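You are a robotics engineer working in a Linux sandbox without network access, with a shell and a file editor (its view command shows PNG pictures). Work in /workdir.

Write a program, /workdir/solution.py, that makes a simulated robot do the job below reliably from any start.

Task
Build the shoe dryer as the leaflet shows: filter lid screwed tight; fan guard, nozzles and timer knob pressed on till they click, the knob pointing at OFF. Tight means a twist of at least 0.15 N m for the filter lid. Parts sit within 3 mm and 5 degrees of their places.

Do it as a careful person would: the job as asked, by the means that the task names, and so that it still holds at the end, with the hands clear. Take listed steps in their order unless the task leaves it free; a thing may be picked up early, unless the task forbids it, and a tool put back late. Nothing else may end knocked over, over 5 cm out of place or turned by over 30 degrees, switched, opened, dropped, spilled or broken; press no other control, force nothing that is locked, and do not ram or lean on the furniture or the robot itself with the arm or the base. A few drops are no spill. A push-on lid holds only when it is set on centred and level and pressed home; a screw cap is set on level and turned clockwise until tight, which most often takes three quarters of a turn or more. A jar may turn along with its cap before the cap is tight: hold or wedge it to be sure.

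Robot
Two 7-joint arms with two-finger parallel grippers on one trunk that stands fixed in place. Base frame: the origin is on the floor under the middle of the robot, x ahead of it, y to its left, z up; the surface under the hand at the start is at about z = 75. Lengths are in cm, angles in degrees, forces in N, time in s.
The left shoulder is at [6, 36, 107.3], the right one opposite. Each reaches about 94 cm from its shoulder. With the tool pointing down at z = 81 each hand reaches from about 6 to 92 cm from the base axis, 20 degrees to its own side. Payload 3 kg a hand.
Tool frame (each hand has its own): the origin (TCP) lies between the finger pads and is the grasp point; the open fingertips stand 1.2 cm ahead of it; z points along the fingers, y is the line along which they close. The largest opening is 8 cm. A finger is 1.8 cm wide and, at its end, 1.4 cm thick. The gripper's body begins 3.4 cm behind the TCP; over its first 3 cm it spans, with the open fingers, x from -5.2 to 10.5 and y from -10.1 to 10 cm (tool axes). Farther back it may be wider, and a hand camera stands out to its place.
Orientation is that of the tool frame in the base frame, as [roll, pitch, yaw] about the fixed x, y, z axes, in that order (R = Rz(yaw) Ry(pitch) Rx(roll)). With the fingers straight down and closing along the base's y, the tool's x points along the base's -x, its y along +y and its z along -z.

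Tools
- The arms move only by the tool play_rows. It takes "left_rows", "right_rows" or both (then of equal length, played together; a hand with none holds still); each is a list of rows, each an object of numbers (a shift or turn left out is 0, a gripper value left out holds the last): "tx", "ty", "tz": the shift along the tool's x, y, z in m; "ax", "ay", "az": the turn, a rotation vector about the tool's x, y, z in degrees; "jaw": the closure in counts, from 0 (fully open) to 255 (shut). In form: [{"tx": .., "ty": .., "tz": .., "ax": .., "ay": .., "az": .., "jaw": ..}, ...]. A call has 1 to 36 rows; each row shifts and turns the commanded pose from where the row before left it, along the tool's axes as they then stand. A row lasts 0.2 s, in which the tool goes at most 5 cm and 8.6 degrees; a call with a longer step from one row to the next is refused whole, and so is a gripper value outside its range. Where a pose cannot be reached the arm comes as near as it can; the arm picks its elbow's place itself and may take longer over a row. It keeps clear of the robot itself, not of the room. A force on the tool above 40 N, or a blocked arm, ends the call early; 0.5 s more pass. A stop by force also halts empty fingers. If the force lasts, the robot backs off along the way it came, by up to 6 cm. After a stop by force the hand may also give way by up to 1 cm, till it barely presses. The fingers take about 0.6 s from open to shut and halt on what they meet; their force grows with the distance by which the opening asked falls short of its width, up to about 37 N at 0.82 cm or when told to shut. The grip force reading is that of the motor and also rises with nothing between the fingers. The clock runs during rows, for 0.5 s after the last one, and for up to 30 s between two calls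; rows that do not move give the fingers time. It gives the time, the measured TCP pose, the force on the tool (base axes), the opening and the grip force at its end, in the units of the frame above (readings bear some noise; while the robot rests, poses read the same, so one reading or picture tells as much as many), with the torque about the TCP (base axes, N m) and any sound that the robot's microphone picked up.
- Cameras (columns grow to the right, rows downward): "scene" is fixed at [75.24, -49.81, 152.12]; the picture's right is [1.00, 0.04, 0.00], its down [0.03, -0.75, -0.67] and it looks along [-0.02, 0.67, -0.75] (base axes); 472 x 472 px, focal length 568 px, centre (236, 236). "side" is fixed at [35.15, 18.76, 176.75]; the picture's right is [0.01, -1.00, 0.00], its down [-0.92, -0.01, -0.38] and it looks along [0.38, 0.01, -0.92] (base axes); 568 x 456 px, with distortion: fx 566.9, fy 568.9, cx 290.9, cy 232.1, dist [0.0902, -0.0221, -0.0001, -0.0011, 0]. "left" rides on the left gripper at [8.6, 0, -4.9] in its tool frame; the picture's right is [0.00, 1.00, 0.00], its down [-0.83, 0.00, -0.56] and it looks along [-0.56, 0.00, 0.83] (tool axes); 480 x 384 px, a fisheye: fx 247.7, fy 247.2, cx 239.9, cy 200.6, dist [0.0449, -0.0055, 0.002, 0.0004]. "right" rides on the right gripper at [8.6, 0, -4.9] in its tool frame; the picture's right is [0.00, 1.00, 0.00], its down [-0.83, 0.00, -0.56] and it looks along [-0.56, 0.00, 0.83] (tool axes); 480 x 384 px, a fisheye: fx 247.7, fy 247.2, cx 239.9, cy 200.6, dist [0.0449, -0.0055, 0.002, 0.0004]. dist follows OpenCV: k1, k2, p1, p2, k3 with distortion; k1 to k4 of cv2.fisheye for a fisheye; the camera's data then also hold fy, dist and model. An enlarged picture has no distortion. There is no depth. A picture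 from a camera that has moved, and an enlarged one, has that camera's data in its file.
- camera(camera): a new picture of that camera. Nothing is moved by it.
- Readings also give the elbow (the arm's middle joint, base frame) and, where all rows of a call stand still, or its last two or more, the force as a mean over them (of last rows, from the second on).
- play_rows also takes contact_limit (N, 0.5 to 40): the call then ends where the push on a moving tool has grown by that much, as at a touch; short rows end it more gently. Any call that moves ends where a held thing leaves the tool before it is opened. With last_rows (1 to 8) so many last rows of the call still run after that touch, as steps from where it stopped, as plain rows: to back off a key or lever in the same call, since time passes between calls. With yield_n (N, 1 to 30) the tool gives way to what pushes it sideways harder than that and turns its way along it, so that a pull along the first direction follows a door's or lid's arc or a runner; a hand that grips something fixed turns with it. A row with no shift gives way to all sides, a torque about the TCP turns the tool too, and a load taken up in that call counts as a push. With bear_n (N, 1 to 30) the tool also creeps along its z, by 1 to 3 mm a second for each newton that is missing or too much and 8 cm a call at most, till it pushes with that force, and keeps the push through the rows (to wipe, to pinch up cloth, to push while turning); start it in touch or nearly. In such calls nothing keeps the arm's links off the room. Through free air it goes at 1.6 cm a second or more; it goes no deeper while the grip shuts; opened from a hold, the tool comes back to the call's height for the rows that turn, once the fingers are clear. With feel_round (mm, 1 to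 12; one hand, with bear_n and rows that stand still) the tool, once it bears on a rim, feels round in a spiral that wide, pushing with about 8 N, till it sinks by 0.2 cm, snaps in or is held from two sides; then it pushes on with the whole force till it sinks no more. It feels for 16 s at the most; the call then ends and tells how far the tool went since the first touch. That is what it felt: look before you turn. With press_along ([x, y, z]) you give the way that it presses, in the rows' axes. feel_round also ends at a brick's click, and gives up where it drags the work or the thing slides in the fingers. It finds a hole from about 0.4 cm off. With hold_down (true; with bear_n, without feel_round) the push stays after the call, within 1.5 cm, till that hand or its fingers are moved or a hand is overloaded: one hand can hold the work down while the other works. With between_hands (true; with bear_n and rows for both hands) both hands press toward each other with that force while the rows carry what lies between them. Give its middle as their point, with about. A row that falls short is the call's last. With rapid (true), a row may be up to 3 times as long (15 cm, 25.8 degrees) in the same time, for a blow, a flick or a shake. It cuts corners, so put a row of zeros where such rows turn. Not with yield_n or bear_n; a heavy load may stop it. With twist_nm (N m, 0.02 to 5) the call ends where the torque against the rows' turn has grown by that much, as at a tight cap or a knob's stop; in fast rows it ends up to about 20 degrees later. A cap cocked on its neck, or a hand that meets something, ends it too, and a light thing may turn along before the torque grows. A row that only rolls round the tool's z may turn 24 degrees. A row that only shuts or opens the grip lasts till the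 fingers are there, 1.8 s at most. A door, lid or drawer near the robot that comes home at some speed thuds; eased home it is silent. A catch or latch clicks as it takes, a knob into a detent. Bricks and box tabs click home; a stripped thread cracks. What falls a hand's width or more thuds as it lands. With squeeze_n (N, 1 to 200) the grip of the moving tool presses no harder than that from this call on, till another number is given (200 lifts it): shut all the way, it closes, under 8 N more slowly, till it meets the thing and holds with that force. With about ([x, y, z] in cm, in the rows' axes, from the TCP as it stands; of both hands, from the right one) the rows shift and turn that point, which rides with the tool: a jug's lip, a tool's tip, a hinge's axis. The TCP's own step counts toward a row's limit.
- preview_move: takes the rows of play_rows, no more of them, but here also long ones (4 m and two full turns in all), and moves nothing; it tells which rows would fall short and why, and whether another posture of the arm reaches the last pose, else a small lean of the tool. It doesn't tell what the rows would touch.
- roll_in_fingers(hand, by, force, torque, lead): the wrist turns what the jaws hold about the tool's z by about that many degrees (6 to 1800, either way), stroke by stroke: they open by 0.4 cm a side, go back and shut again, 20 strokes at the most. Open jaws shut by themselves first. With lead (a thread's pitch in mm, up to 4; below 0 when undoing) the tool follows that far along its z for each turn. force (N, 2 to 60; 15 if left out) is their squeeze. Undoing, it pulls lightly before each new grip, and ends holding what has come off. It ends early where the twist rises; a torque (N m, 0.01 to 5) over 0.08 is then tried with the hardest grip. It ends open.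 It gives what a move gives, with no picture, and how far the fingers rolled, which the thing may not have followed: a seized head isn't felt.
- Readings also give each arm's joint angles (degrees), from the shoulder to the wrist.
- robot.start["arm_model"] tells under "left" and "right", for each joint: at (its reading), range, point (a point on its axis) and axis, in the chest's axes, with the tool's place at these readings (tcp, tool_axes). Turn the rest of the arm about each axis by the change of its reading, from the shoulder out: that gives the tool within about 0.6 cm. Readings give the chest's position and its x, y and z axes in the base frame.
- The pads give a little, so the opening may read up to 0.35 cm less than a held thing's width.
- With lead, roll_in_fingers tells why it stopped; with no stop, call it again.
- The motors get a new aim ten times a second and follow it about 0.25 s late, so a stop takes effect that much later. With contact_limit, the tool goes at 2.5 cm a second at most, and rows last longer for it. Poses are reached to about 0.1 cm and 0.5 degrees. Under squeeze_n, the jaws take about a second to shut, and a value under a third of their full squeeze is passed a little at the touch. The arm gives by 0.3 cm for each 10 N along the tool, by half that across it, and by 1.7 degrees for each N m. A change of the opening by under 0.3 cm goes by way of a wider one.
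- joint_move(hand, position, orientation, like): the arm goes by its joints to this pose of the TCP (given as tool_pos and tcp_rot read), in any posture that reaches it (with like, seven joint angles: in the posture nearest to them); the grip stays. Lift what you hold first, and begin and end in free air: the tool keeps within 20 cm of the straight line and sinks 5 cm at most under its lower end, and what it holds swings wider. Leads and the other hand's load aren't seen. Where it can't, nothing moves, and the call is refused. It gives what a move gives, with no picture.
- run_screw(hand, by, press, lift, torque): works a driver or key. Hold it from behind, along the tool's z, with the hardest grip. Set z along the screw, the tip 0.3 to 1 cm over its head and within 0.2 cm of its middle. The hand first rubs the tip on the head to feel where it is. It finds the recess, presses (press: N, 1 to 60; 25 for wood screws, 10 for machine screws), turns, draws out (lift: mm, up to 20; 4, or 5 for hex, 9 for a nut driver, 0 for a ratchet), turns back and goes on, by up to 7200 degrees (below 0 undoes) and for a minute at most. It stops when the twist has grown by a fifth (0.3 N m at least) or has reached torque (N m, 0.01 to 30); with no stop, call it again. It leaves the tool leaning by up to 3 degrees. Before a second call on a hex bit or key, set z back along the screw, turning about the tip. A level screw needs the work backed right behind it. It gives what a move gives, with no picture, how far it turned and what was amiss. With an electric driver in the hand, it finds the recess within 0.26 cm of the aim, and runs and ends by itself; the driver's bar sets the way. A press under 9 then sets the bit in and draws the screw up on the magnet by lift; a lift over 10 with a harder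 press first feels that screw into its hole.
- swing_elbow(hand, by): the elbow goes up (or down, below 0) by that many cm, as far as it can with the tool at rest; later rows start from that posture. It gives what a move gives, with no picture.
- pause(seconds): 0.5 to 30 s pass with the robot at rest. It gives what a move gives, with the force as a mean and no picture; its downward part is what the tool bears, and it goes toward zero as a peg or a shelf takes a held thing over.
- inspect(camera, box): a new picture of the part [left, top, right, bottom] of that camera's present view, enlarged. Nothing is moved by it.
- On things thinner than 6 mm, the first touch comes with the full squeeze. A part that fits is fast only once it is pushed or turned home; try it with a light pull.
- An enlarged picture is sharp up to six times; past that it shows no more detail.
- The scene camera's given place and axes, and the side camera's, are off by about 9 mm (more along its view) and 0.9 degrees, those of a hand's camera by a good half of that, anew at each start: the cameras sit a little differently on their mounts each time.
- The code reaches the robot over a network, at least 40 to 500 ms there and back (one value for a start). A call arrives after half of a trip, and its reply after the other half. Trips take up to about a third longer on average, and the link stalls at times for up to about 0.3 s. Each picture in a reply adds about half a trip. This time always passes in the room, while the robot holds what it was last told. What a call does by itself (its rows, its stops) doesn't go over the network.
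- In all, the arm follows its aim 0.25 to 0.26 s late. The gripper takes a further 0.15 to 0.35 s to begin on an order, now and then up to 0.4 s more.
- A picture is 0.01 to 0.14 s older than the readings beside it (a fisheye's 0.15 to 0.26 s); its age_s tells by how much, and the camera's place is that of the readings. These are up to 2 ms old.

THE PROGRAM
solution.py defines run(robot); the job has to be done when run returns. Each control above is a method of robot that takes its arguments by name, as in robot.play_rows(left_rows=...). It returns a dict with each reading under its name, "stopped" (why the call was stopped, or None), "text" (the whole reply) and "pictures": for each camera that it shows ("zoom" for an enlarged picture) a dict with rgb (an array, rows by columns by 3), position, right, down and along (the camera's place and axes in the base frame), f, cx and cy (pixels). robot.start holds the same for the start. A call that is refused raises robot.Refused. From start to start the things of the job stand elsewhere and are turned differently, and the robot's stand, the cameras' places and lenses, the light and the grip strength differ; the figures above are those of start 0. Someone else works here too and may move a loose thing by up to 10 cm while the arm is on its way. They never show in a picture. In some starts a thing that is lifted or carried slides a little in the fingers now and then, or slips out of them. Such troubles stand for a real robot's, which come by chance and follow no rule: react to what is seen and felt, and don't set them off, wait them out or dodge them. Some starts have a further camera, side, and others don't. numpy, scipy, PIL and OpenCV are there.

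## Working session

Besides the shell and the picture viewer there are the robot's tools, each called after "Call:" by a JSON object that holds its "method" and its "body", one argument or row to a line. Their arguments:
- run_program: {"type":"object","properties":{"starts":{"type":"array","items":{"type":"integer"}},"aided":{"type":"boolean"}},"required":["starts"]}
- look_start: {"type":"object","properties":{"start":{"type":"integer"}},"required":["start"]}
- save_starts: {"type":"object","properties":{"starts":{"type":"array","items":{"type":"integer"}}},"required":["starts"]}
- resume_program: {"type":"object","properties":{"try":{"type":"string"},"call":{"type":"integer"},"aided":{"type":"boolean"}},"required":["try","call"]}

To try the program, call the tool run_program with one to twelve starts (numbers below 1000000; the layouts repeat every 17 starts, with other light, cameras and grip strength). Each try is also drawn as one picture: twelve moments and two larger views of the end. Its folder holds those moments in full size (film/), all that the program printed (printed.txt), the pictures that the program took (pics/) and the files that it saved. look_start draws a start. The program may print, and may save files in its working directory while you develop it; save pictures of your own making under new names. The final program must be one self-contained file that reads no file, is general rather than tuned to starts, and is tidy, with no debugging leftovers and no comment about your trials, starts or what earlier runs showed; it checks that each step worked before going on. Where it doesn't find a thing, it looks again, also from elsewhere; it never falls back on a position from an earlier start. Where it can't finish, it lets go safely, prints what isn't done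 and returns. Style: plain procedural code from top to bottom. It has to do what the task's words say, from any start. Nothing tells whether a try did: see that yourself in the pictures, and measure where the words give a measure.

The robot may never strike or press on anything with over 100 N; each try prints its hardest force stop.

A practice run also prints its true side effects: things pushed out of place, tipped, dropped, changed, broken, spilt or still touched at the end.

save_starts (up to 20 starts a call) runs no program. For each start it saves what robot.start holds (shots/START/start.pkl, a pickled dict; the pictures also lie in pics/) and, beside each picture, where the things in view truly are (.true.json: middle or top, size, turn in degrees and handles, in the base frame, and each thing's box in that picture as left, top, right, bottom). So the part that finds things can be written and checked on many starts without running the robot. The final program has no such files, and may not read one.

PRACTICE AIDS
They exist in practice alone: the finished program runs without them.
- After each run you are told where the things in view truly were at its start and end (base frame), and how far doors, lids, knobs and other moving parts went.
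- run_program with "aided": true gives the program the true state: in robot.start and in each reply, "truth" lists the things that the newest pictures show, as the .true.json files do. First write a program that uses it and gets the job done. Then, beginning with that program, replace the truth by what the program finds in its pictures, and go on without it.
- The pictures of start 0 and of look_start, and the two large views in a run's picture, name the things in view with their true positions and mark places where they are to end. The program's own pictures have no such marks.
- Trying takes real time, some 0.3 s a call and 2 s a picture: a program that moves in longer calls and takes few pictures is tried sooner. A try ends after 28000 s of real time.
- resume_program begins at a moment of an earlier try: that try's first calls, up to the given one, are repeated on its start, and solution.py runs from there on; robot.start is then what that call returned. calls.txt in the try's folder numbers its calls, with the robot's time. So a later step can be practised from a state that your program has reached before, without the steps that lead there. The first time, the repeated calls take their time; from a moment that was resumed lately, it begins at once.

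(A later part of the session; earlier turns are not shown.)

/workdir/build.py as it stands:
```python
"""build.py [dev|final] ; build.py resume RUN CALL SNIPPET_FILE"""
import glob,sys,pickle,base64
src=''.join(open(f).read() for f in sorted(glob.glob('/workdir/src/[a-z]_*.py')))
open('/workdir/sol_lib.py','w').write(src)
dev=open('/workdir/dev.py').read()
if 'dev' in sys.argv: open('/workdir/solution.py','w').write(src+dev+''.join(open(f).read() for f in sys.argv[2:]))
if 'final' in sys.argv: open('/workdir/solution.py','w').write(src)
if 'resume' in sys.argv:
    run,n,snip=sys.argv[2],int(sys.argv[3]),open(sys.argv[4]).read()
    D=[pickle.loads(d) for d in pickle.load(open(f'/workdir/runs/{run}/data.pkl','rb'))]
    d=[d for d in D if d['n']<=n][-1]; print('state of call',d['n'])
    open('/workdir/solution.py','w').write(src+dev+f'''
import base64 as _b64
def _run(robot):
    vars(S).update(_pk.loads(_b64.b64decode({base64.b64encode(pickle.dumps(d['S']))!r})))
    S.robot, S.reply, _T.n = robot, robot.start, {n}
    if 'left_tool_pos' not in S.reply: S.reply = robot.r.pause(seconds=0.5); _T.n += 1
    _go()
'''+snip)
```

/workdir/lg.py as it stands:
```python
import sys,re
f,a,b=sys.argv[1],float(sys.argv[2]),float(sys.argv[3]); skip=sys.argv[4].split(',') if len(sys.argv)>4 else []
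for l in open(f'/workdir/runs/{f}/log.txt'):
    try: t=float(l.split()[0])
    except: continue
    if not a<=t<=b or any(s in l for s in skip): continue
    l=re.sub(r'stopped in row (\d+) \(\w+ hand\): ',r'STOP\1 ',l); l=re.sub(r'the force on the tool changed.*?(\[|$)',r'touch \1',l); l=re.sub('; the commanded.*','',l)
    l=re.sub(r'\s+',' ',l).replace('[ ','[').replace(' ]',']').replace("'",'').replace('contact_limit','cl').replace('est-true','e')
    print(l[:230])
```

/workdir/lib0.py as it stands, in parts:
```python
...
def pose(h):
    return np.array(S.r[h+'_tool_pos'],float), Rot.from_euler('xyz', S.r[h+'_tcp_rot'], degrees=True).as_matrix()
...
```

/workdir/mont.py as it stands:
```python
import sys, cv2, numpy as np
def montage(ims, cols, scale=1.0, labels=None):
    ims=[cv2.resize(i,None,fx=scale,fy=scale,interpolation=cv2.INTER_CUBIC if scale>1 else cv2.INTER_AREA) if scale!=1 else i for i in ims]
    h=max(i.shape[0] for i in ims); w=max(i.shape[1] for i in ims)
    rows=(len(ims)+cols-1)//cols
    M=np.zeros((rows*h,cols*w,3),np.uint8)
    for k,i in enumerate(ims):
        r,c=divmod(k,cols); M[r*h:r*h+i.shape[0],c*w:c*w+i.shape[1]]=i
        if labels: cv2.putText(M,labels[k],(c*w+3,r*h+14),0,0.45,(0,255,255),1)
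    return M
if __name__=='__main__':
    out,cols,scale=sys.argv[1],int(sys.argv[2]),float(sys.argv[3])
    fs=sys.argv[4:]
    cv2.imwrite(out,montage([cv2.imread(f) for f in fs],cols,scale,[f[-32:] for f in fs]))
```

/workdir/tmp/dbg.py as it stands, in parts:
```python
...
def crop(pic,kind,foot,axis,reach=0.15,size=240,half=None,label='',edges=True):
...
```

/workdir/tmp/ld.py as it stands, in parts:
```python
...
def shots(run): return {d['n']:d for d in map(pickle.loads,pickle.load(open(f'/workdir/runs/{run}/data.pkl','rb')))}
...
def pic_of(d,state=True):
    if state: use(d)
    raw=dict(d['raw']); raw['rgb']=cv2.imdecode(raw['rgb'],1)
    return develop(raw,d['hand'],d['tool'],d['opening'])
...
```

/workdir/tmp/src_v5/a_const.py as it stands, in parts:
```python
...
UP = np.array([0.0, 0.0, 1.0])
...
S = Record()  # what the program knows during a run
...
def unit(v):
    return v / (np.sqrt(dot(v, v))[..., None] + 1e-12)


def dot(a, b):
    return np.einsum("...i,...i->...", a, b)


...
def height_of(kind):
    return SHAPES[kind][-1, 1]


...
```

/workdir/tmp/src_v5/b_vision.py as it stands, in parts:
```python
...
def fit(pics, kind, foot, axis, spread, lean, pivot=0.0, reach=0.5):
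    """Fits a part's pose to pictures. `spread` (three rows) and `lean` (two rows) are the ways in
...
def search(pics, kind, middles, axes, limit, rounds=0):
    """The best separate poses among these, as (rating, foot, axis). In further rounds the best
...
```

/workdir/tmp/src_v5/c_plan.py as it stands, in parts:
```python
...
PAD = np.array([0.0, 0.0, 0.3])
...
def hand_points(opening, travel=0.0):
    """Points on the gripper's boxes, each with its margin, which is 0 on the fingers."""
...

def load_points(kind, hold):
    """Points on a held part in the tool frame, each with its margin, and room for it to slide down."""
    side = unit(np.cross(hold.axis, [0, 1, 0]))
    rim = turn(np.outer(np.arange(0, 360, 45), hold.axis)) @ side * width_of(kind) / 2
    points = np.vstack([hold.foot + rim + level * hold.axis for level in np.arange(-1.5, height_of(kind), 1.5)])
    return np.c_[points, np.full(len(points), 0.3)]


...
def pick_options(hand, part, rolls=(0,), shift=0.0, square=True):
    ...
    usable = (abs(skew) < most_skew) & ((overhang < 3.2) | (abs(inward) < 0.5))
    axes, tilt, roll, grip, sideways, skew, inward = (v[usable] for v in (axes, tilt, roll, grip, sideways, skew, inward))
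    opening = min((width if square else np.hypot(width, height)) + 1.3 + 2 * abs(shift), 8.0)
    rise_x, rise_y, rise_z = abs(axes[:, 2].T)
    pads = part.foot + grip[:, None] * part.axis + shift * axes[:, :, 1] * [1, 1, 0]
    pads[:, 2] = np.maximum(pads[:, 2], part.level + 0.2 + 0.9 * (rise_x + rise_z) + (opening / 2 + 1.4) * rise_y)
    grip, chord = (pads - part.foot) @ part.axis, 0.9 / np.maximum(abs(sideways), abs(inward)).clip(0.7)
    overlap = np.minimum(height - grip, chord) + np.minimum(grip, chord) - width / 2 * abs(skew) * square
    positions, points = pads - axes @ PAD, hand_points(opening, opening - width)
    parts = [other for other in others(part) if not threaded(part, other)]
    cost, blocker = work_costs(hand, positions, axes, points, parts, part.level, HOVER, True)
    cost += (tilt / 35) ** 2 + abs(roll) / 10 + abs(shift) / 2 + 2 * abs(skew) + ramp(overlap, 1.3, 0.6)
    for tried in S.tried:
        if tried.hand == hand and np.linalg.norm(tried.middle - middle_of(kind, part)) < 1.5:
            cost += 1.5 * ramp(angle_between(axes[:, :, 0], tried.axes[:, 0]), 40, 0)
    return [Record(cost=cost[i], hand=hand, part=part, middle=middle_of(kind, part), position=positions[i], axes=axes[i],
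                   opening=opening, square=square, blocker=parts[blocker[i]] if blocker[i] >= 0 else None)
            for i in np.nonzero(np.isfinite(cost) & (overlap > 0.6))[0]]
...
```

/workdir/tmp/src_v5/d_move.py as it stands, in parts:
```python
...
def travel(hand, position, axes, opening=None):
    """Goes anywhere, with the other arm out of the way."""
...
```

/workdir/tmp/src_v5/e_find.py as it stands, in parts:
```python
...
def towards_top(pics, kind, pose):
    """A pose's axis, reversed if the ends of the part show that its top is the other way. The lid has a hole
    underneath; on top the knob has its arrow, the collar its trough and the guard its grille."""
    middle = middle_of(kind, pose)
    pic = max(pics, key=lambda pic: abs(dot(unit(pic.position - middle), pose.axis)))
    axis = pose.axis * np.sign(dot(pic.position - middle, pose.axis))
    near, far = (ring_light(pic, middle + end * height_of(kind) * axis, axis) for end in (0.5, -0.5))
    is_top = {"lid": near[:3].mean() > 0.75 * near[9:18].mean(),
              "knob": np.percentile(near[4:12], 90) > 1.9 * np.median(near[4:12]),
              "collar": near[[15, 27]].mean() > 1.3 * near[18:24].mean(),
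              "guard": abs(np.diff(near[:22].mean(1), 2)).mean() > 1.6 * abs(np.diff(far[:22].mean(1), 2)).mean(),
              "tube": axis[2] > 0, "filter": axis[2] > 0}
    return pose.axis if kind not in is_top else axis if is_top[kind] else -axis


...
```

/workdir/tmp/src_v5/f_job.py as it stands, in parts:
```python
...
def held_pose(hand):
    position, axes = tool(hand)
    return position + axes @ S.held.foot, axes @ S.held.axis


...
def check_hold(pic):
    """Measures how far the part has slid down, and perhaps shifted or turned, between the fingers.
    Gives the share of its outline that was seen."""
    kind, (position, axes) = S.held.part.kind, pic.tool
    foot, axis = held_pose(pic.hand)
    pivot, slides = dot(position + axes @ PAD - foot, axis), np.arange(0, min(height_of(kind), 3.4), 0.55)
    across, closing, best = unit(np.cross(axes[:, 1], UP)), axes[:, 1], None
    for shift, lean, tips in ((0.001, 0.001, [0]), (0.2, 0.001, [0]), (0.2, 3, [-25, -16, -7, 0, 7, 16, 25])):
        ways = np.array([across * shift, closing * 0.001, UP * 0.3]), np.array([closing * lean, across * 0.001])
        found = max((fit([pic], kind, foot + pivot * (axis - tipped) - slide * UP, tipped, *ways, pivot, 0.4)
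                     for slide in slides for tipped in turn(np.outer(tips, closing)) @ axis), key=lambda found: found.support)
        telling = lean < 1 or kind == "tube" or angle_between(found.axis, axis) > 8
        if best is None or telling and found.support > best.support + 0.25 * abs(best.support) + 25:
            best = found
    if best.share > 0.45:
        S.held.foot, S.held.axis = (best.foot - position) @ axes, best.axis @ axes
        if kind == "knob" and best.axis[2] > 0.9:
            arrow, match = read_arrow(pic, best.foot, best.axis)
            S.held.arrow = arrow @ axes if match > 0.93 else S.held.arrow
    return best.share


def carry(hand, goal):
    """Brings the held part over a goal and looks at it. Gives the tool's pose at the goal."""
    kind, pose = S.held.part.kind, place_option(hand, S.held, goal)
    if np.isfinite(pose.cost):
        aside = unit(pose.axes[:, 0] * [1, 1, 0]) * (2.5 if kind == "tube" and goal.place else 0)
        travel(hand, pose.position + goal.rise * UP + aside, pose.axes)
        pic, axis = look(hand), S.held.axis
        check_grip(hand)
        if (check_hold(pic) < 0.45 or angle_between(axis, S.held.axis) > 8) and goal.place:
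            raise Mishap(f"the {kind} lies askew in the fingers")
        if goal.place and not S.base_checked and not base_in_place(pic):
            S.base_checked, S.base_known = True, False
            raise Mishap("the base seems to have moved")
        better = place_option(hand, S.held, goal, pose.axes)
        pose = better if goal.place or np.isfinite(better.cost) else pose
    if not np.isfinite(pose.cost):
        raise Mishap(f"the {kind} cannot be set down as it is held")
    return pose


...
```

```bash
cd /workdir; cat tmp/ld.py; cat tmp/dbg.py; cat tmp/w4.py; grep -i -n "hardest\|force stop" -r runs/019_start104/*.txt | head
```

```text
import sys,time,pickle; sys.path.insert(0,'/workdir')
from sol_lib import *
import sol_lib
np.set_printoptions(precision=2, suppress=True, linewidth=170)
NM={'fan wheel':'wheel','fan guard':'guard','air filter':'filter','air tube':'tube','drip collar':'collar','nozzle':'nozzle'}
def shots(run): return {d['n']:d for d in map(pickle.loads,pickle.load(open(f'/workdir/runs/{run}/data.pkl','rb')))}
def use(d):
    vars(S).update(pickle.loads(pickle.dumps(d['S'])))
def pic_of(d,state=True):
    if state: use(d)
    raw=dict(d['raw']); raw['rgb']=cv2.imdecode(raw['rgb'],1)
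    return develop(raw,d['hand'],d['tool'],d['opening'])
def true_near(d,kind,p):
    c=[t for t in d['truth'] if NM.get(t['name'])==kind]
    return min(c,key=lambda t:np.linalg.norm(np.array(t['centre'])-p))
import sys; sys.path.insert(0,'/workdir')
import sol_lib as L
from sol_lib import *
from mont import montage
def crop(pic,kind,foot,axis,reach=0.15,size=240,half=None,label='',edges=True):
    mid=foot+SHAPES[kind][-1,1]/2*axis; c=project(pic,mid); d=np.linalg.norm(mid-camera_frame(pic)[0])
    if half is None:
        pts=project(pic,outline(SHAPES[kind],foot[None],axis[None],camera_frame(pic)[0],0.3)[0]); c=(pts.max(0)+pts.min(0))/2; half=(pts.max(0)-pts.min(0)).max()*0.68+3
    k=size/2/half; M=np.array([[k,0,size/2-k*(c[0]-.5)-.5],[0,k,size/2-k*(c[1]-.5)-.5]])
    im=pic.layers[...,:3].copy(); im[pic.layers[...,3]<500]+=(0.08,0,0.08)
    im=cv2.warpAffine((np.clip(im,0,1.3)/1.3)**0.8*255,M,(size,size),flags=cv2.INTER_CUBIC).clip(0,255).astype(np.uint8)[...,::-1].copy()
    X,N,s,w=find_edges(pic,kind,foot,axis,reach)
    T=lambda P: ((project(pic,P)-c)*k+size/2).astype(int)
    for q in T(X): cv2.circle(im,tuple(q),1,(0,255,0),-1) if not edges else im.__setitem__((np.clip(q[1],0,size-1),np.clip(q[0],0,size-1)),(0,255,0))
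    if edges:
        for q,ww in zip(T(X+s[:,None]*N),w):
            if ww>1: cv2.circle(im,tuple(q),1,(0,0,255) if ww>6 else (255,255,0),-1)
    cv2.putText(im,label,(2,12),0,0.42,(0,255,255),1)
    return im
from ld import *
D=shots(sys.argv[1]); P=np.array(eval(sys.argv[2])); ns=[n for n in sorted(D) if int(sys.argv[3])<=n<=int(sys.argv[4])]
tiles=[]
for n in ns:
    pic=pic_of(D[n]); px=project(pic,P); rgb=cv2.imdecode(D[n]['raw']['rgb'],1)
    h=pic.focal[0]*float(sys.argv[5] if len(sys.argv)>5 else 6)/np.linalg.norm(P-pic.position)
    M=np.array([[120/h,0,120-px[0]*120/h],[0,120/h,120-px[1]*120/h]])
    t=cv2.warpAffine(rgb,M,(240,240),flags=cv2.INTER_CUBIC); cv2.putText(t,f"{n} {D[n]['hand'][0]} {np.linalg.norm(P-pic.position):.0f}",(3,14),0,0.5,(255,255,0)); tiles.append(t)
while len(tiles)%5: tiles.append(0*tiles[0])
cv2.imwrite('a.png',np.vstack([np.hstack(tiles[i:i+5]) for i in range(0,len(tiles),5)])[...,::-1])
```

```bash
cd /workdir/tmp; cat > x1.py <<'E'
from ld import *
from dbg import crop
tiles=[]
def hold_tiles(run,n,size=420):
    D=shots(run); d=D[n]; pic=pic_of(d); S.reply={}
    sol_lib.tool=lambda hand: pic.tool
    f0,a0=held_pose(pic.hand); kind=S.held.part.kind
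    t=[crop(pic,kind,f0,a0,size=size,label=f'{run} {n} before')]
    sol_lib.read_arrow=lambda *a:(UP,0)
    sh=check_hold(pic); f1,a1=held_pose(pic.hand)
    t.append(crop(pic,kind,f1,a1,size=size,label=f'after {sh:.2f} {f1-f0}'))
    return t
if __name__=='__main__':
    rows=[hold_tiles('019_start100',290),hold_tiles('019_start103',378),hold_tiles('019_start104',641)]
    cv2.imwrite('a.png',np.hstack([np.vstack(r) for r in rows]))
E
OMP_NUM_THREADS=1 python3 x1.py
```

```text
(no output)
```

View /workdir/tmp/a.png

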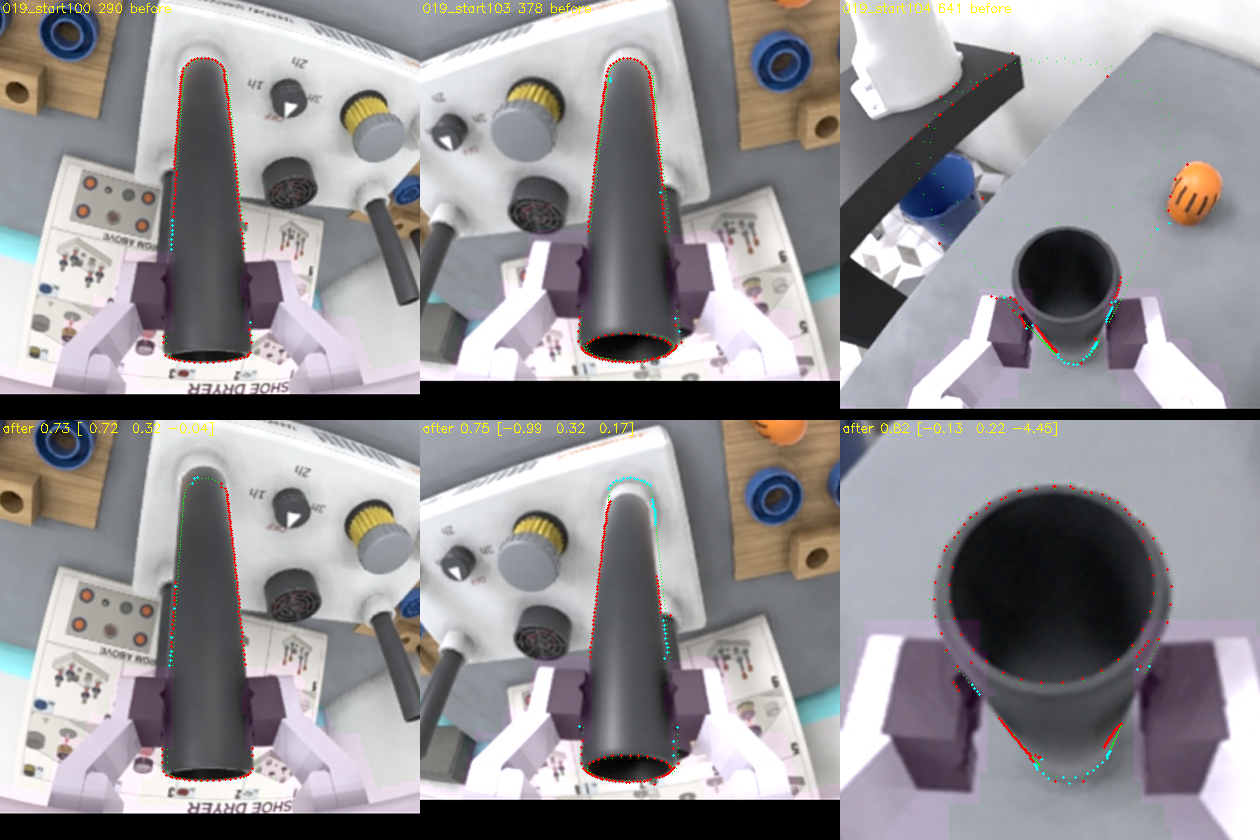

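```bash
cd /workdir; python3 lg.py 019_start109 135 520 'travelled,swin,steered,  play' | cut -c1-200; echo; python3 lg.py 019_start107 70 85 'travelled,swin'; python3 lg.py 019_start107 700 760 'travelled,swin,steered'; echo;  python3 lg.py 019_start102 115 130 'travelled,swin'; python3 lg.py 019_start102 130 230 'travelled,swin,steered,search' | grep -E "STUDY|PLAN"; python3 lg.py 019_start110 1045 1180 'travelled,swin,steered,search'
```

```text
 144.9 #77 MISHAP the guard slipped out 
 206.4 #116 search guard [0.75 [74.2 29.7 82.] [-0.1 0. 1.]] 
 247.7 #130 search guard [0.65 [74.4 29.7 82.4] [0.4 0.5 0.8]] 
 247.7 #130 STUDY guard [74.22 29.7 82.01] best [74.12 29.59 82.06] [-0.03 -0. 1.] share 0.79 232 TAKEN [74.14 29.6 83.4] [0. 0. -1.] 
 247.7 #130 FOUND base [71.94 21.82 4.18] leaflet [91.44 9.36 8.] wall 64.9 [co 72.6 -4.3 75.5, no 64.5 -4.6 75.5, co 75.4 46.3 75.5, no 67.3 46.6 75.5, co 73.0 -13.5 75.5, no 67.7 55.8 75.5, no 64.9 
 247.7 #130 PLAN guard left at [74.14 29.6 82.] [0. 0. -1.] spin 61 tilt 16 roll 0 open 7.1 cost 0.4 to None [48. 27. 75.] 90 
 265.4 #136 locate guard [74.15 29.67 83.4] moved [0.01 0.07 -0.] share 0.96 
 265.4 #136 MISHAP the guard is the other way up 
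 323.8 #172 search guard [0.75 [74.2 29.7 82.1] [-0.1 0.1 1.], 0.34 [82.4 -15.1 78.8] [0.2 1. -0.], 0.30 [44.2 -22.1 77.7] [0.1 -0.9 0.4]] 
 361.9 #184 search guard [0.64 [74.3 29.6 81.9] [0.1 0.1 1.]] 
 361.9 #184 STUDY guard [74.22 29.66 82.08] best [74.14 29.61 82.08] [-0. -0. 1.] share 0.76 208 TAKEN [74.18 29.59 80.6] [-0. -0. 1.] 
 361.9 #184 FOUND base [71.94 21.82 4.18] leaflet [91.44 9.36 8.] wall 64.9 [co 72.6 -4.3 75.5, no 64.5 -4.6 75.5, co 75.4 46.3 75.5, no 67.3 46.6 75.5, co 73.0 -13.5 75.5, no 67.7 55.8 75.5, no 64.9 
 361.9 #184 PLAN guard left at [74.18 29.59 82.] spin -81 tilt -0 roll 0 open 7.1 cost 0.2 to (5.2, 0.0) [77.13 22.2 80.6] 0 
 370.5 #188 locate guard [74.12 29.58 80.6] moved [-0.06 -0.02 -0.] share 0.78 
 384.9 #196 hold guard changed [0. -0. -0.06] turned 0.0 share 0.94 
 384.9 #196 place [77.15 22.19 83.31] spin -30 tilt 0 axis [-0. 0. 1.] cost 0.0 goal [77.13 22.2 80.6] 
 393.5 #200 engaged [0.24 -0.11 0.51] 
 396.7 #202 home [-0. 0.01 0.08] 
 396.7 #202 let go [77.12 22.21 80.68] clicked True 
 401.6 #206 fit guard [77.12 22.16 80.53] moved [-0.01 -0.04 -0.07] turned 0.0 share 0.87 
 401.6 #206 PLAN filter left at [57.69 -4.9 77.] spin -6 tilt -0 roll 0 open 5.6 cost 0.0 to (-5.0, 4.0) [66.66 25.44 80.9] 0 
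 408.2 #211 locate filter [58.12 -5.01 75.5] moved [0.43 -0.11 -0.] share 0.12 
 408.2 #211 MISHAP the filter is not where it should be 
 465.9 #247 search filter [0.58 [61.1 -8.2 77.1] [-0.1 -0.1 -1.], 0.53 [66.8 25.4 80.9] [0.5 0.4 0.7], 0.41 [77. 22.1 83.9] [-0.3 -0.5 -0.8]] 
 495.7 #255 search filter [0.69 [61. -8.1 77.2] [-0.1 0.1 1.]] 
 495.7 #255 STUDY filter [61.11 -8.22 77.12] best [61.03 -8.16 77.05] [0. -0. 1.] share 0.91 160 TAKEN [61.03 -8.14 75.5] [0. -0. 1.] 
 495.7 #255 FOUND base [71.94 21.82 4.18] leaflet [91.44 9.36 8.] wall 64.9 [co 72.6 -4.3 75.5, no 64.5 -4.6 75.5, co 75.4 46.3 75.5, no 67.3 46.6 75.5, co 73.0 -13.5 75.5, no 67.7 55.8 75.5, no 64.9 
 495.7 #255 PLAN filter left at [61.03 -8.14 77.] spin -93 tilt -12 roll 0 open 5.6 cost 1.0 to (-5.0, 4.0) [66.66 25.44 80.9] 0 
 516.9 #265 locate filter [60.94 -8.19 75.5] moved [-0.08 -0.04 0.] share 0.81 

 77.0 #41 locate wheel [62.63 47.97 75.5] moved [0.07 -0.03 -0.] share 0.84 
 79.7 #43 play l 7 {cl: 4} [62.82 47.91 78.13] [179.8 -0.2 179.9] F [-0.1 1. 0.3] open 5.71 STOP6 touch 
 81.6 #43 steered touch calls 2 err [0.19 -0.05 1.18] 
 81.6 #43 MISHAP the wheel could not be reached 
 702.4 #421 play l 1 {squeeze_n: 200} [77.57 47.57 77.16] [-179.9 -17.8 -113.7] F [-0.7 0.1 0.4] open 5.55 
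 714.8 #428 hold collar changed [0.01 0. -0.03] turned 0.0 share 0.86 
 714.8 #428 MISHAP the base seems to have moved 
 727.9 #435 hold collar changed [0.01 0. -0.03] turned 0.0 share 0.93 
 727.9 #435 place [54.08 29.94 76.6] spin -36 tilt -18 axis [0. -0. 1.] cost 0.0 goal [54. 30. 75.] 
 731.8 #438 play l 4 {cl: 2.5} [54.16 29.87 76.65] [-180. -17.8 144.1] F [0.2 0.3 -0.5] open 5.55 STOP4 touch 
 733.2 #438 let go [54.08 29.93 75.05] clicked False 
 733.2 #439 play l 1 {} [54.11 29.87 76.65] [180. -17.8 144.2] F [-0.1 -0.2 0.2] open 6.94 
 737.1 #442 locate collar [54.04 29.95 75.] moved [-0.03 0.02 0.] share 0.94 
 755.0 #454 base [77.47 23.73 0.94] share 0.48 

 115.4 #66 play l 6 {} [55.13 54.22 89.48] [-179.9 -6.1 144.2] F [0.6 0.3 -0.6] open 7.09 [head pan, tilt: [19.5, 41.4]] 
 117.3 #67 play l 2 {} [55.18 54.12 85.16] [-180. -5.7 144.2] F [0. -0.6 0.1] open 7.09 [head pan, tilt: [19.5, 41.4]] 
 121.2 #70 locate guard [55.23 54.22 75.5] moved [0.06 -0.01 -0.] share 0.92 
 121.2 #71 play l 10 {cl: 4} [55.2 54.21 81.12] [-180. -5.8 144.1] F [1. -0.2 0.9] open 7.09 [head pan, tilt: [19.5, 41.4]] 
 124.1 #72 play l 7 {cl: 4} [55.3 54.15 78.11] [179.9 -6.1 143.8] F [-0.8 -0.4 0.3] open 7.09 [head pan, tilt: [19.5, 41.4]] 
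 126.0 #72 steered calls 2 err [0.05 -0.05 0.01] 
 126.0 #73 play l 1 {squeeze_n: 200} [55.29 54.19 78.13] [179.9 -6. 143.8] F [0.3 0.6 -0.5] open 0.01 [head pan, tilt: [19.5, 41.4]] 
 127.6 #74 play l 1 {} [55.29 54.19 78.14] [179.9 -6. 143.8] F [0.4 -0.3 0.7] open 7.07 [head pan, tilt: [19.5, 41.4]] 
 129.0 #74 MISHAP the guard was missed by the fingers 
 129.0 #75 play l 16 {cl: 12} [55.2 54.17 85.17] [179.9 -6. 143.8] F [0.2 -0.1 -0.2] open 7.07 [head pan, tilt: [19.5, 41.4]] 
 215.5 #126 STUDY guard [58.36 51.93 77.07] best [58.36 51.94 76.92] [-0.02 0.01 1.] share 0.82 258 TAKEN [58.37 51.95 75.5] [-0. 0. 1.] 
 215.5 #126 PLAN guard left at [58.37 51.95 76.9] spin -3 tilt 6 roll 0 open 7.1 cost 1.7 to (5.2, 0.0) [81.89 19.29 80.6] 0 
1052.8 #557 locate collar [79.8 -15.27 75.5] moved [-0.14 -0.01 0.] share 0.89 
1058.2 #560 play r 1 {squeeze_n: 200} [79.75 -15.24 77.06] [179.9 -11.7 -35.9] F [0.5 0.3 -0.3] open 0.01 
1059.7 #561 play r 1 {} [79.75 -15.24 77.06] [179.9 -11.7 -35.9] F [-0.7 0.1 0.] open 6.94 
1061.3 #561 MISHAP the collar was missed by the fingers 
1154.0 #610 STUDY collar [78.41 -5.92 76.46] best [78.46 -5.79 76.38] [0.02 -0.01 1.] share 0.82 342 TAKEN [78.48 -5.81 75.5] [0. -0. 1.] 
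1154.0 #610 FOUND base [77.48 21.41 0.34] leaflet [94.6 27.76 2.] wall 64.9 [no 71.7 -6.2 75.5, no 51.0 27.0 75.0, no 71.9 -15.4 75.5, no 68.4 53.2 75.5, co 78.5 -5.8 75.5] missing [] 
1154.0 #610 PLAN collar left at [78.48 -5.81 76.33] spin 8 tilt 24 roll 0 open 6.9 cost 3.3 to (-5.8, 12.2) [71.61 33.57 92.6] 0 
1161.6 #614 locate collar [78.54 -5.77 75.5] moved [0.05 0.04 0.] share 0.88 
1167.0 #617 play l 1 {squeeze_n: 200} [78.35 -5.81 77.1] [179.9 24.2 -172.1] F [-0.7 -0.2 -0.5] open 5.5 
```

```bash
cd /workdir/tmp; cat > x2.py <<'E'
from ld import *
import re,glob
for s in range(100,112):
    run=f'019_start{s}'; D=shots(run); L=open(f'/workdir/runs/{run}/log.txt').read().split('\n')
    for i,l in enumerate(L):
        m=re.search(r'#(\d+)\s+hold tube changed (\[.*?\])',l)
        if not m: continue
        n=int(m[1]); 
        if n not in D: continue
        pic=pic_of(D[n]); sol_lib.tool=lambda hand: pic.tool
        foot,axis=held_pose(pic.hand); position,axes=pic.tool
        pivot=dot(position+axes@PAD-foot,axis); across,closing=unit(np.cross(axes[:,1],UP)),axes[:,1]
        out=''
        for lat in (0.001,0.5):
            f=max((fit([pic],'tube',foot-sl*UP,axis,np.array([across*0.001,closing*lat/10,UP*0.3]),np.array([closing*0.001,across*lat]),pivot,0.4) for sl in np.arange(0,3.4,.55)),key=lambda f:f.support)
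            d=f.foot-foot; out+=f' | sh {f.share:.2f} sup {f.support} lat {dot(d,closing):.2f} dz {d[2]:.2f}'
        eng=[x for x in L[i:i+14] if 'home' in x][:1]
        e=np.array(eng[0].split('[')[1].split(']')[0].split(),float) if eng else np.zeros(3)*np.nan
        print(s,n,pic.hand[0],m[2],out,' home lat %.2f acr %.2f'%(dot(e,closing),dot(e,across)))
E
OMP_NUM_THREADS=1 python3 x2.py
```

```text
100 181 r [-0.01 -0.   -0.04]  | sh 0.95 sup 145 lat -0.00 dz 0.04 | sh 0.98 sup 155 lat -0.06 dz 0.05  home lat nan acr nan
100 235 l [ 0.01 -0.    0.02]  | sh 0.87 sup 123 lat 0.00 dz -0.02 | sh 0.90 sup 133 lat 0.01 dz -0.02  home lat 0.00 acr -0.01
100 262 l [-0.   -0.   -0.01]  | sh 0.94 sup 171 lat -0.00 dz 0.01 | sh 0.97 sup 180 lat -0.06 dz 0.01  home lat -0.01 acr 0.00
100 290 r [-0.76 -0.    0.2 ]  | sh 0.53 sup 9 lat 0.00 dz 0.03 | sh 0.98 sup 153 lat -0.14 dz 0.03  home lat nan acr nan
100 350 r [0.01 0.   0.04]  | sh 0.57 sup 21 lat 0.00 dz -0.04 | sh 0.57 sup 21 lat -0.00 dz -0.04  home lat nan acr nan
100 427 l [-0. -0.  0.]  | sh 0.94 sup 174 lat 0.00 dz -0.00 | sh 0.94 sup 173 lat -0.00 dz 0.00  home lat 0.04 acr 0.02
100 450 l [-0.01 -0.   -0.02]  | sh 0.96 sup 151 lat -0.00 dz 0.02 | sh 0.98 sup 157 lat 0.00 dz 0.02  home lat 0.03 acr -0.01
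101 157 r [-0.    0.   -0.02]  | sh 0.93 sup 170 lat 0.00 dz 0.02 | sh 0.98 sup 190 lat 0.09 dz 0.02  home lat nan acr nan
101 214 l [-0.    0.   -0.04]  | sh 0.88 sup 127 lat 0.00 dz 0.04 | sh 0.92 sup 138 lat 0.09 dz 0.04  home lat -0.07 acr -0.04
101 238 l [ 0.01 -0.    0.02]  | sh 0.95 sup 129 lat -0.00 dz -0.02 | sh 0.99 sup 137 lat 0.02 dz 0.01  home lat -0.02 acr 0.11
101 268 r [-0.   -0.   -0.04]  | sh 0.97 sup 183 lat -0.00 dz 0.04 | sh 0.97 sup 184 lat -0.07 dz 0.04  home lat 0.03 acr 0.09
101 299 l [0.04 0.   0.12]  | sh 0.98 sup 138 lat 0.00 dz -0.12 | sh 0.96 sup 132 lat 0.03 dz -0.11  home lat -0.03 acr 0.01
102 258 r [ 0.03  0.   -0.05]  | sh 0.97 sup 157 lat -0.00 dz 0.06 | sh 0.99 sup 165 lat 0.03 dz 0.07  home lat nan acr nan
102 280 r [ 0.12 -0.    0.26]  | sh 0.96 sup 134 lat -0.00 dz -0.29 | sh 0.99 sup 143 lat -0.01 dz -0.28  home lat nan acr nan
102 363 l [-0.    0.   -0.01]  | sh 0.98 sup 153 lat -0.00 dz 0.01 | sh 0.97 sup 152 lat 0.06 dz 0.01  home lat -0.05 acr 0.07
102 386 l [-0.    0.   -0.02]  | sh 0.98 sup 189 lat -0.00 dz 0.02 | sh 0.98 sup 189 lat -0.05 dz 0.03  home lat -0.06 acr 0.07
102 407 l [-0.    0.   -0.01]  | sh 0.93 sup 168 lat 0.00 dz 0.01 | sh 0.95 sup 174 lat -0.00 dz 0.01  home lat -0.06 acr 0.07
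102 429 l [-0.    0.   -0.01]  | sh 0.68 sup 72 lat -0.00 dz 0.01 | sh 0.97 sup 186 lat 0.13 dz 0.01  home lat -0.02 acr 0.05
103 198 r [-0.02 -0.    0.04]  | sh 0.95 sup 167 lat -0.00 dz -0.04 | sh 0.98 sup 178 lat 0.04 dz -0.04  home lat nan acr nan
103 278 l [-0.01 -0.   -0.03]  | sh 0.98 sup 156 lat 0.00 dz 0.03 | sh 0.99 sup 158 lat 0.03 dz 0.03  home lat -0.06 acr 0.06
103 304 l [-0.   -0.   -0.05]  | sh 0.92 sup 164 lat 0.00 dz 0.05 | sh 0.96 sup 180 lat -0.03 dz 0.05  home lat 0.02 acr 0.12
103 326 l [-0.   -0.   -0.01]  | sh 0.98 sup 153 lat -0.00 dz 0.02 | sh 0.99 sup 158 lat -0.02 dz 0.02  home lat 0.01 acr 0.03
103 353 r [-0.01  0.   -0.02]  | sh 0.92 sup 134 lat 0.00 dz 0.03 | sh 0.94 sup 140 lat 0.04 dz 0.03  home lat nan acr nan
103 378 l [ 1.04 -0.   -0.17]  | sh 0.51 sup 2 lat -0.00 dz 0.04 | sh 0.99 sup 190 lat -0.16 dz 0.04  home lat nan acr nan
103 431 l [-0.84 -0.    0.13]  | sh 0.63 sup 52 lat -0.00 dz -0.01 | sh 0.60 sup 40 lat -0.21 dz -0.01  home lat nan acr nan
103 508 l [-0.    0.   -0.02]  | sh 0.98 sup 190 lat -0.00 dz 0.02 | sh 0.98 sup 188 lat 0.05 dz 0.02  home lat -0.02 acr 0.09
104 416 l [ 0.47 -0.    1.41]  | sh 0.89 sup 128 lat -0.00 dz -1.49 | sh 0.96 sup 149 lat 0.07 dz -1.49  home lat -0.02 acr 0.13
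104 502 l [-0.01 -0.    0.02]  | sh 0.97 sup 169 lat -0.00 dz -0.02 | sh 0.96 sup 165 lat -0.05 dz -0.02  home lat 0.00 acr 0.06
104 528 r [-0.03  0.   -0.07]  | sh 0.89 sup 119 lat 0.00 dz 0.07 | sh 0.91 sup 122 lat 0.00 dz 0.10  home lat -0.03 acr 0.12
104 641 l [-4.1  -0.02  1.76]  | sh 0.66 sup 62 lat -0.02 dz -4.10 | sh 0.81 sup 118 lat 0.14 dz -4.05  home lat nan acr nan
104 713 l [ 0.01  0.   -0.06]  | sh 0.61 sup 39 lat 0.00 dz 0.05 | sh 0.96 sup 159 lat 0.16 dz 0.05  home lat -0.03 acr 0.03
105 191 r [-0.   -0.   -0.04]  | sh 0.97 sup 186 lat -0.00 dz 0.04 | sh 0.98 sup 188 lat 0.01 dz 0.04  home lat nan acr nan
105 243 l [ 0.   -0.   -0.08]  | sh 0.69 sup 69 lat -0.00 dz 0.08 | sh 0.92 sup 156 lat -0.15 dz 0.08  home lat 0.03 acr 0.02
105 265 l [ 0.   -0.    0.02]  | sh 0.99 sup 152 lat -0.00 dz -0.02 | sh 0.99 sup 152 lat -0.03 dz -0.02  home lat 0.01 acr 0.07
105 295 r [-0.    0.   -0.04]  | sh 0.93 sup 170 lat 0.00 dz 0.04 | sh 0.97 sup 184 lat -0.09 dz 0.04  home lat 0.04 acr 0.06
105 388 l [ 0.   -0.    0.01]  | sh 0.97 sup 165 lat -0.00 dz -0.01 | sh 1.00 sup 177 lat -0.09 dz -0.01  home lat 0.02 acr -0.02
106 213 l [-0.    0.   -0.01]  | sh 0.94 sup 145 lat 0.00 dz 0.01 | sh 0.91 sup 135 lat 0.02 dz 0.01  home lat -0.06 acr 0.01
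106 239 l [0.03 0.   0.07]  | sh 0.89 sup 105 lat 0.00 dz -0.08 | sh 0.99 sup 131 lat 0.08 dz -0.06  home lat -0.03 acr 0.07
106 267 r [ 0. -0.  0.]  | sh 0.99 sup 162 lat -0.00 dz -0.00 | sh 0.99 sup 161 lat -0.02 dz 0.01  home lat -0.08 acr 0.01
106 297 l [-0.01 -0.   -0.02]  | sh 1.00 sup 163 lat -0.00 dz 0.02 | sh 1.00 sup 163 lat -0.02 dz 0.02  home lat -0.03 acr 0.06
107 275 l [-0.01 -0.   -0.02]  | sh 0.85 sup 113 lat 0.00 dz 0.02 | sh 0.99 sup 159 lat -0.11 dz 0.02  home lat -0.01 acr -0.08
107 297 l [-0.02 -0.   -0.05]  | sh 0.69 sup 60 lat -0.00 dz 0.06 | sh 0.93 sup 140 lat 0.14 dz 0.05  home lat -0.01 acr 0.05
107 325 r [-0.01  0.   -0.02]  | sh 0.97 sup 153 lat 0.00 dz 0.02 | sh 0.99 sup 161 lat 0.10 dz 0.02  home lat -0.08 acr 0.02
107 354 l [-0.02 -0.   -0.06]  | sh 0.91 sup 134 lat -0.00 dz 0.06 | sh 0.99 sup 162 lat -0.01 dz 0.06  home lat 0.03 acr 0.03
108 226 l [ 0.01 -0.    0.03]  | sh 0.92 sup 121 lat -0.00 dz -0.03 | sh 0.92 sup 120 lat -0.03 dz -0.02  home lat -0.03 acr 0.12
108 250 l [0.01 0.   0.03]  | sh 0.94 sup 129 lat 0.00 dz -0.03 | sh 0.97 sup 137 lat 0.04 dz -0.03  home lat -0.08 acr 0.11
108 281 r [ 0.   -0.    0.01]  | sh 0.94 sup 145 lat 0.00 dz -0.01 | sh 0.98 sup 155 lat -0.05 dz -0.01  home lat 0.00 acr -0.16
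108 307 r [ 0.01 -0.    0.02]  | sh 0.72 sup 71 lat -0.00 dz -0.03 | sh 0.93 sup 141 lat -0.11 dz -0.02  home lat nan acr nan
108 334 l [-0.   -0.   -0.03]  | sh 0.94 sup 144 lat -0.00 dz 0.03 | sh 0.99 sup 161 lat -0.10 dz 0.03  home lat 0.04 acr -0.07
109 380 r [-0.01 -0.   -0.03]  | sh 0.98 sup 190 lat -0.00 dz 0.03 | sh 0.99 sup 194 lat 0.00 dz 0.03  home lat nan acr nan
109 433 l [ 0. -0. -0.]  | sh 0.94 sup 125 lat -0.00 dz -0.00 | sh 0.98 sup 137 lat -0.05 dz 0.03  home lat 0.02 acr 0.03
109 458 l [-0.    0.   -0.04]  | sh 0.90 sup 127 lat 0.00 dz 0.04 | sh 0.97 sup 152 lat 0.09 dz 0.04  home lat -0.09 acr -0.05
109 485 r [-0.   -0.   -0.01]  | sh 0.79 sup 113 lat -0.00 dz 0.01 | sh 0.98 sup 187 lat -0.12 dz 0.01  home lat 0.13 acr 0.01
109 514 l [ 0.   -0.    0.02]  | sh 0.99 sup 139 lat -0.00 dz -0.02 | sh 1.00 sup 141 lat -0.05 dz 0.01  home lat -0.05 acr 0.02
110 269 r [ 0.03 -0.   -0.04]  | sh 0.97 sup 172 lat -0.00 dz 0.04 | sh 0.98 sup 177 lat -0.01 dz -0.00  home lat nan acr nan
110 290 r [0.01 0.   0.01]  | sh 0.99 sup 160 lat 0.00 dz -0.02 | sh 1.00 sup 164 lat 0.02 dz -0.02  home lat nan acr nan
110 369 l [-0.    0.   -0.01]  | sh 0.99 sup 159 lat 0.00 dz 0.02 | sh 0.98 sup 157 lat -0.00 dz 0.02  home lat 0.03 acr 0.07
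110 395 l [-0.    0.   -0.03]  | sh 0.95 sup 177 lat 0.00 dz 0.03 | sh 0.97 sup 183 lat 0.01 dz 0.03  home lat -0.02 acr 0.11
110 420 l [ 0.    0.   -0.05]  | sh 0.91 sup 161 lat 0.00 dz 0.05 | sh 0.94 sup 171 lat 0.04 dz 0.06  home lat 0.02 acr 0.05
110 444 l [-0.01  0.   -0.02]  | sh 0.99 sup 161 lat -0.00 dz 0.03 | sh 0.96 sup 153 lat 0.08 dz 0.03  home lat 0.03 acr 0.10
111 158 r [ 0.   -0.    0.02]  | sh 0.96 sup 150 lat -0.00 dz -0.02 | sh 1.00 sup 162 lat -0.09 dz -0.02  home lat nan acr nan
111 222 l [-0.01  0.   -0.05]  | sh 0.97 sup 135 lat 0.00 dz -0.00 | sh 0.97 sup 137 lat 0.07 dz 0.05  home lat -0.03 acr 0.02
111 247 l [0.02 0.   0.06]  | sh 0.98 sup 139 lat -0.00 dz -0.06 | sh 1.00 sup 145 lat 0.04 dz -0.05  home lat 0.01 acr 0.04
111 272 r [-0.01  0.   -0.03]  | sh 1.00 sup 163 lat -0.00 dz 0.03 | sh 1.00 sup 163 lat 0.05 dz 0.04  home lat -0.02 acr -0.01
111 304 l [0.08 0.   0.14]  | sh 0.95 sup 135 lat 0.00 dz -0.16 | sh 0.98 sup 143 lat -0.05 dz -0.15  home lat -0.08 acr 0.12
```

```bash
cd /workdir; python3 - <<'E'
import re
p='src/f_job.py'; s=open(p).read()
s=s.replace("np.array([closing * lean, across * 0.001])","np.array([closing * lean, across * sway])")
s=s.replace("    across, closing, best = unit(np.cross(axes[:, 1], UP)), axes[:, 1], None\n","    across, closing, sway, best = unit(np.cross(axes[:, 1], UP)), axes[:, 1], height_of(kind) / 30, None\n")
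open(p,'w').write(s)
E
python3 build.py dev; cd tmp; OMP_NUM_THREADS=1 python3 w4.py 019_start109 '[74.15,29.6,82]' 116 190 4.5
```

```text
(no output)
```

View /workdir/tmp/a.png

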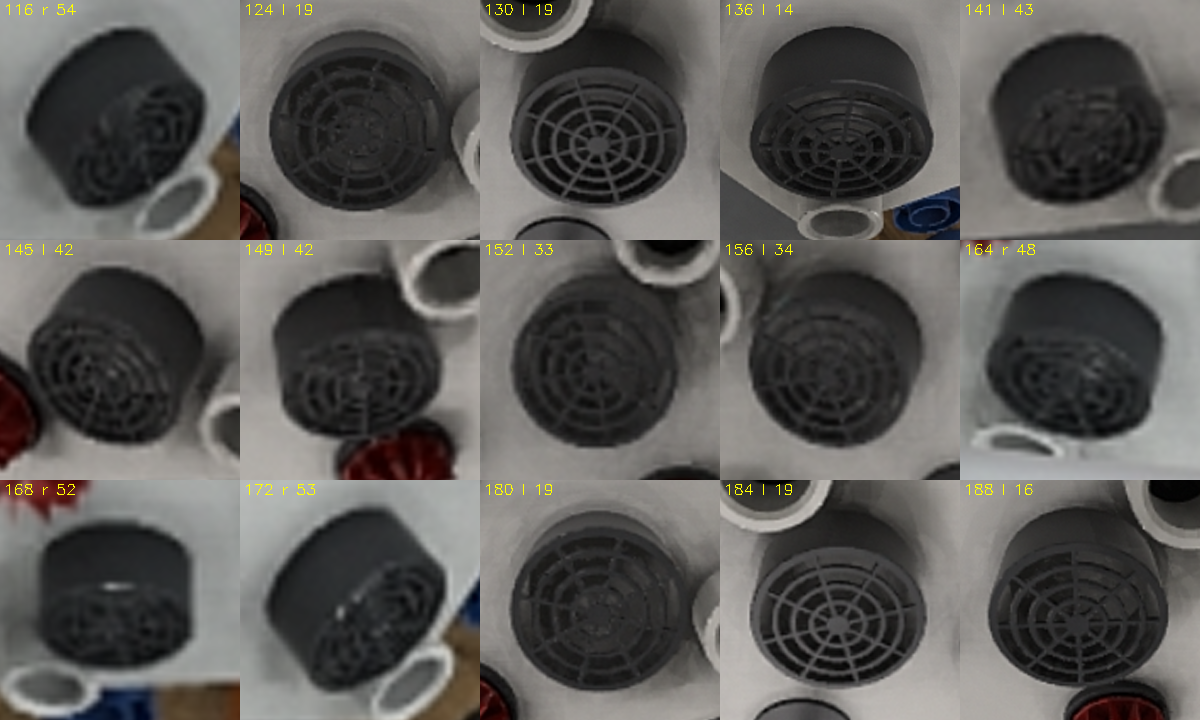

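```bash
cd /workdir; python3 - <<'E'
p='src/e_find.py'; s=open(p).read()
s=s.replace("pic = max(pics, key=lambda pic: abs(dot(unit(pic.position - middle), pose.axis)))","pic = min(pics, key=lambda pic: abs(abs(dot(unit(pic.position - middle), pose.axis)) - 0.85))")
open(p,'w').write(s)
p='src/c_plan.py'; s=open(p).read()
s=s.replace('''def load_points(kind, hold):''','''def slack(hold):
    """How far a held part may slide down before the fingers lose it."""
    return max(height_of(hold.part.kind) - dot(PAD - hold.foot, hold.axis), 1.5)


def load_points(kind, hold):''')
s=s.replace("for level in np.arange(-1.5, height_of(kind), 1.5)])","for level in np.arange(-slack(hold), height_of(kind), 1.5)])")
s=s.replace('''    positions, points = pads - axes @ PAD, hand_points(opening, opening - width)
''','''    overlap = np.minimum(overlap, 1.5 - square * abs(dot(pads - part.foot, unit(np.cross(part.axis, axes[:, :, 1])))))
    positions, points = pads - axes @ PAD, hand_points(opening, opening - width)
''')
open(p,'w').write(s)
p='src/f_job.py'; s=open(p).read()
s=s.replace("travel(hand, pose.position + goal.rise * UP + aside, pose.axes)","travel(hand, pose.position + max(goal.rise, slack(S.held) + 1) * UP + aside, pose.axes)")
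s=s.replace("np.arange(0, min(height_of(kind), 3.4), 0.55)","np.arange(0, slack(S.held) + 1, 0.55)")
open(p,'w').write(s)
E
python3 build.py dev; cat tmp/dry2.py | head -80; cat tmp/dry.py | head -120
```

```text
# random strays: can the planner recover?
from dry import *
import collections
seed=int(sys.argv[1]); N=int(sys.argv[2]); rng=np.random.default_rng(seed); kinds=list(JOINS); res=collections.Counter()
for it in range(N):
    s=rng.integers(17); layout(s); kind=kinds[rng.integers(8)]; k=rng.integers(len(JOINS[kind].places))
    for kk in kinds:
        ps=[p for p in S.parts if p.kind==kk]
        for j,(p,place) in enumerate(zip(ps,JOINS[kk].places)):
            if kk==kind and j==k: break
            p.place=place; p.foot=on_deck(place,JOINS[kk].seat)
        if kk==kind: break
    part=[p for p in S.parts if p.kind==kind and p.place is None][0]
    mode=rng.choice(['up','lie','inv']) if kind!='tube' else 'lie'
    if kind=='nozzle' and mode=='inv': mode='lie'
    if kind=='filter' and mode=='inv': mode='lie'
    if mode=='lie' and kind in('wheel','collar','lid') and rng.random()<0.7: mode='inv'
    a=rng.uniform(0,6.28); axis={'up':UP,'inv':-UP,'lie':np.array([np.cos(a),np.sin(a),0])}[mode]
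    for _ in range(1000):
        t=rng.random(); p=(1-t)*part.foot+t*on_deck(free_places(kind)[0])+rng.normal(0,6,3)
        lev=DECK if over_deck(p) else TABLE
        mid=np.r_[p[:2],lev+depth_of(kind,axis)]
        spine=mid+np.outer(np.linspace(-.5,.5,7)*height_of(kind)*(mode=='lie'),axis)
        bl=obstacles(others(part))[:-1]; bl=bl[bl[:,2]>lev+0.6]
        flat=spine*[1,1,0]+[0,0,lev+0.1]
        if gaps(flat[None],np.full(7,width_of(kind)/2),bl).min()>0.0 and 40<p[0] and -20<p[1]<62 and (lev==TABLE or over_deck(spine[2:5]).all()): break
    part.foot=mid-height_of(kind)/2*axis; part.axis=axis; part.level=lev
    out=[]; t0=time.time(); ok=step(kind,out,[part])
    res[kind,mode,ok]+=1
    print('OK ' if ok else 'BAD',s,kind,k,mode,mid.round(1),'rel',((mid-on_deck((0,0)))@turn(S.base[2]*UP)).round(1),'%.0f'%np.degrees(a),'|'.join(out),round(time.time()-t0),flush=True)
print(sorted(res.items()))
# kinematic dry run of planner and routes over the layouts; "stray" mode drops a part at random
from ld import *
import json,os
LAY=pickle.load(open('/workdir/tmp/layouts.pkl','rb')) if os.path.exists('/workdir/tmp/layouts.pkl') else None
def layout(s):
    vars(S).update(pickle.loads(pickle.dumps(LAY[s]))); S.tried=[]; S.held=None; S.working=None; S.fixtures=[]; S.random=np.random.default_rng(s)
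    for side in (1, -1):
        on_tray = [part for part in S.parts if part.level == TRAY and side * (part.foot[1] - S.base[1]) > 0]
        for parts, top, rim in ((on_tray, TRAY, 4.3), ([part for part in on_tray if part.kind == "tube"], TRAY + 2.8, 2.3)):
            middle, size, yaw = cv2.minAreaRect(np.array([part.foot[:2] for part in parts], np.float32))
            S.fixtures.append(block(middle, top, 0, np.array(size) / 2 + rim, yaw))
    POSE.update({h:(PARKED[SIDES[h]],TOOL_DOWN) for h in SIDES})
def way(hand,end,opening):
    S.reply={hand+'_opening':opening}
    if S.working not in (hand,None):
        o=S.working; S.working=None; h=S.held; S.held=None; way(o,(PARKED[SIDES[o]],TOOL_DOWN),opening); S.held=h; S.reply={hand+'_opening':opening}
    S.working=hand
    r=route(hand,POSE[hand],end,*bulk(hand,opening)); POSE[hand]=end; return len(r)
def tl(R): return -np.degrees(np.arcsin(R[2,0]))
def desc(pl):
    pk=pl.pick; return f"{pk.part.kind[:2]}{'>%d'%pl.goal.leans[0] if pl.goal.place is None else ''}{'' if pk.square else 'L'} {pk.hand[0]}{lean_and_spin(pk.axes)[1]:.0f}/{tl(pk.axes):.0f}:{pk.cost:.1f}"
POSE={}
def step(kind,out,only=None):
    S.tried=[]
    for k in range(7):
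        place=free_places(kind)[0]; g=goal_for(kind,place)
        try:
            pl=plan_transfer(only or [p for p in S.parts if p.kind==kind and p.place is None],g); pk=pl.pick; p=pk.part; out.append(desc(pl)); S.tried.append(pk)
            way(pk.hand,(pk.position+HOVER*UP,pk.axes),pk.opening)
            S.held=hold_of(pk,pk.position,pk.axes)
            o=place_option(pk.hand,S.held,pl.goal); out[-1]+=f" @{tl(o.axes):.0f}:{o.cost:.1f}"
            way(pk.hand,(o.position+pl.goal.rise*UP+unit(o.axes[:,0]*[1,1,0])*2.5*(p.kind=='tube' and pl.goal is g),o.axes),width_of(p.kind))
            p.arrow=o.axes@S.held.arrow; POSE[pk.hand]=(o.position+HOVER*UP,o.axes); ax=o.axes@S.held.axis; S.held=None
        except Mishap as e:
            out.append('!!'+str(e)); S.held=None
            if 'no way to take' in str(e): return False
            continue
        p.axis=unit(ax*([1,1,0] if pl.goal.leans[0]==90 else UP)); p.foot=pl.goal.foot+depth_of(p.kind,p.axis)*UP-height_of(p.kind)/2*p.axis; p.level=pl.goal.foot[2]
        if pl.goal is g:
            p.place=place; p.foot=on_deck(place,JOINS[kind].seat); return True
    return False
if __name__=='__main__':
  for s in map(int,sys.argv[1:]):
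    layout(s); t0=time.time(); out=[]
    for kind in JOINS:
        while free_places(kind) and step(kind,out): pass
    print(s,'|'.join(o for o in out if '>' in o or '!' in o or float(o.split(':')[1].split()[0])>3),round(time.time()-t0),flush=True)
```

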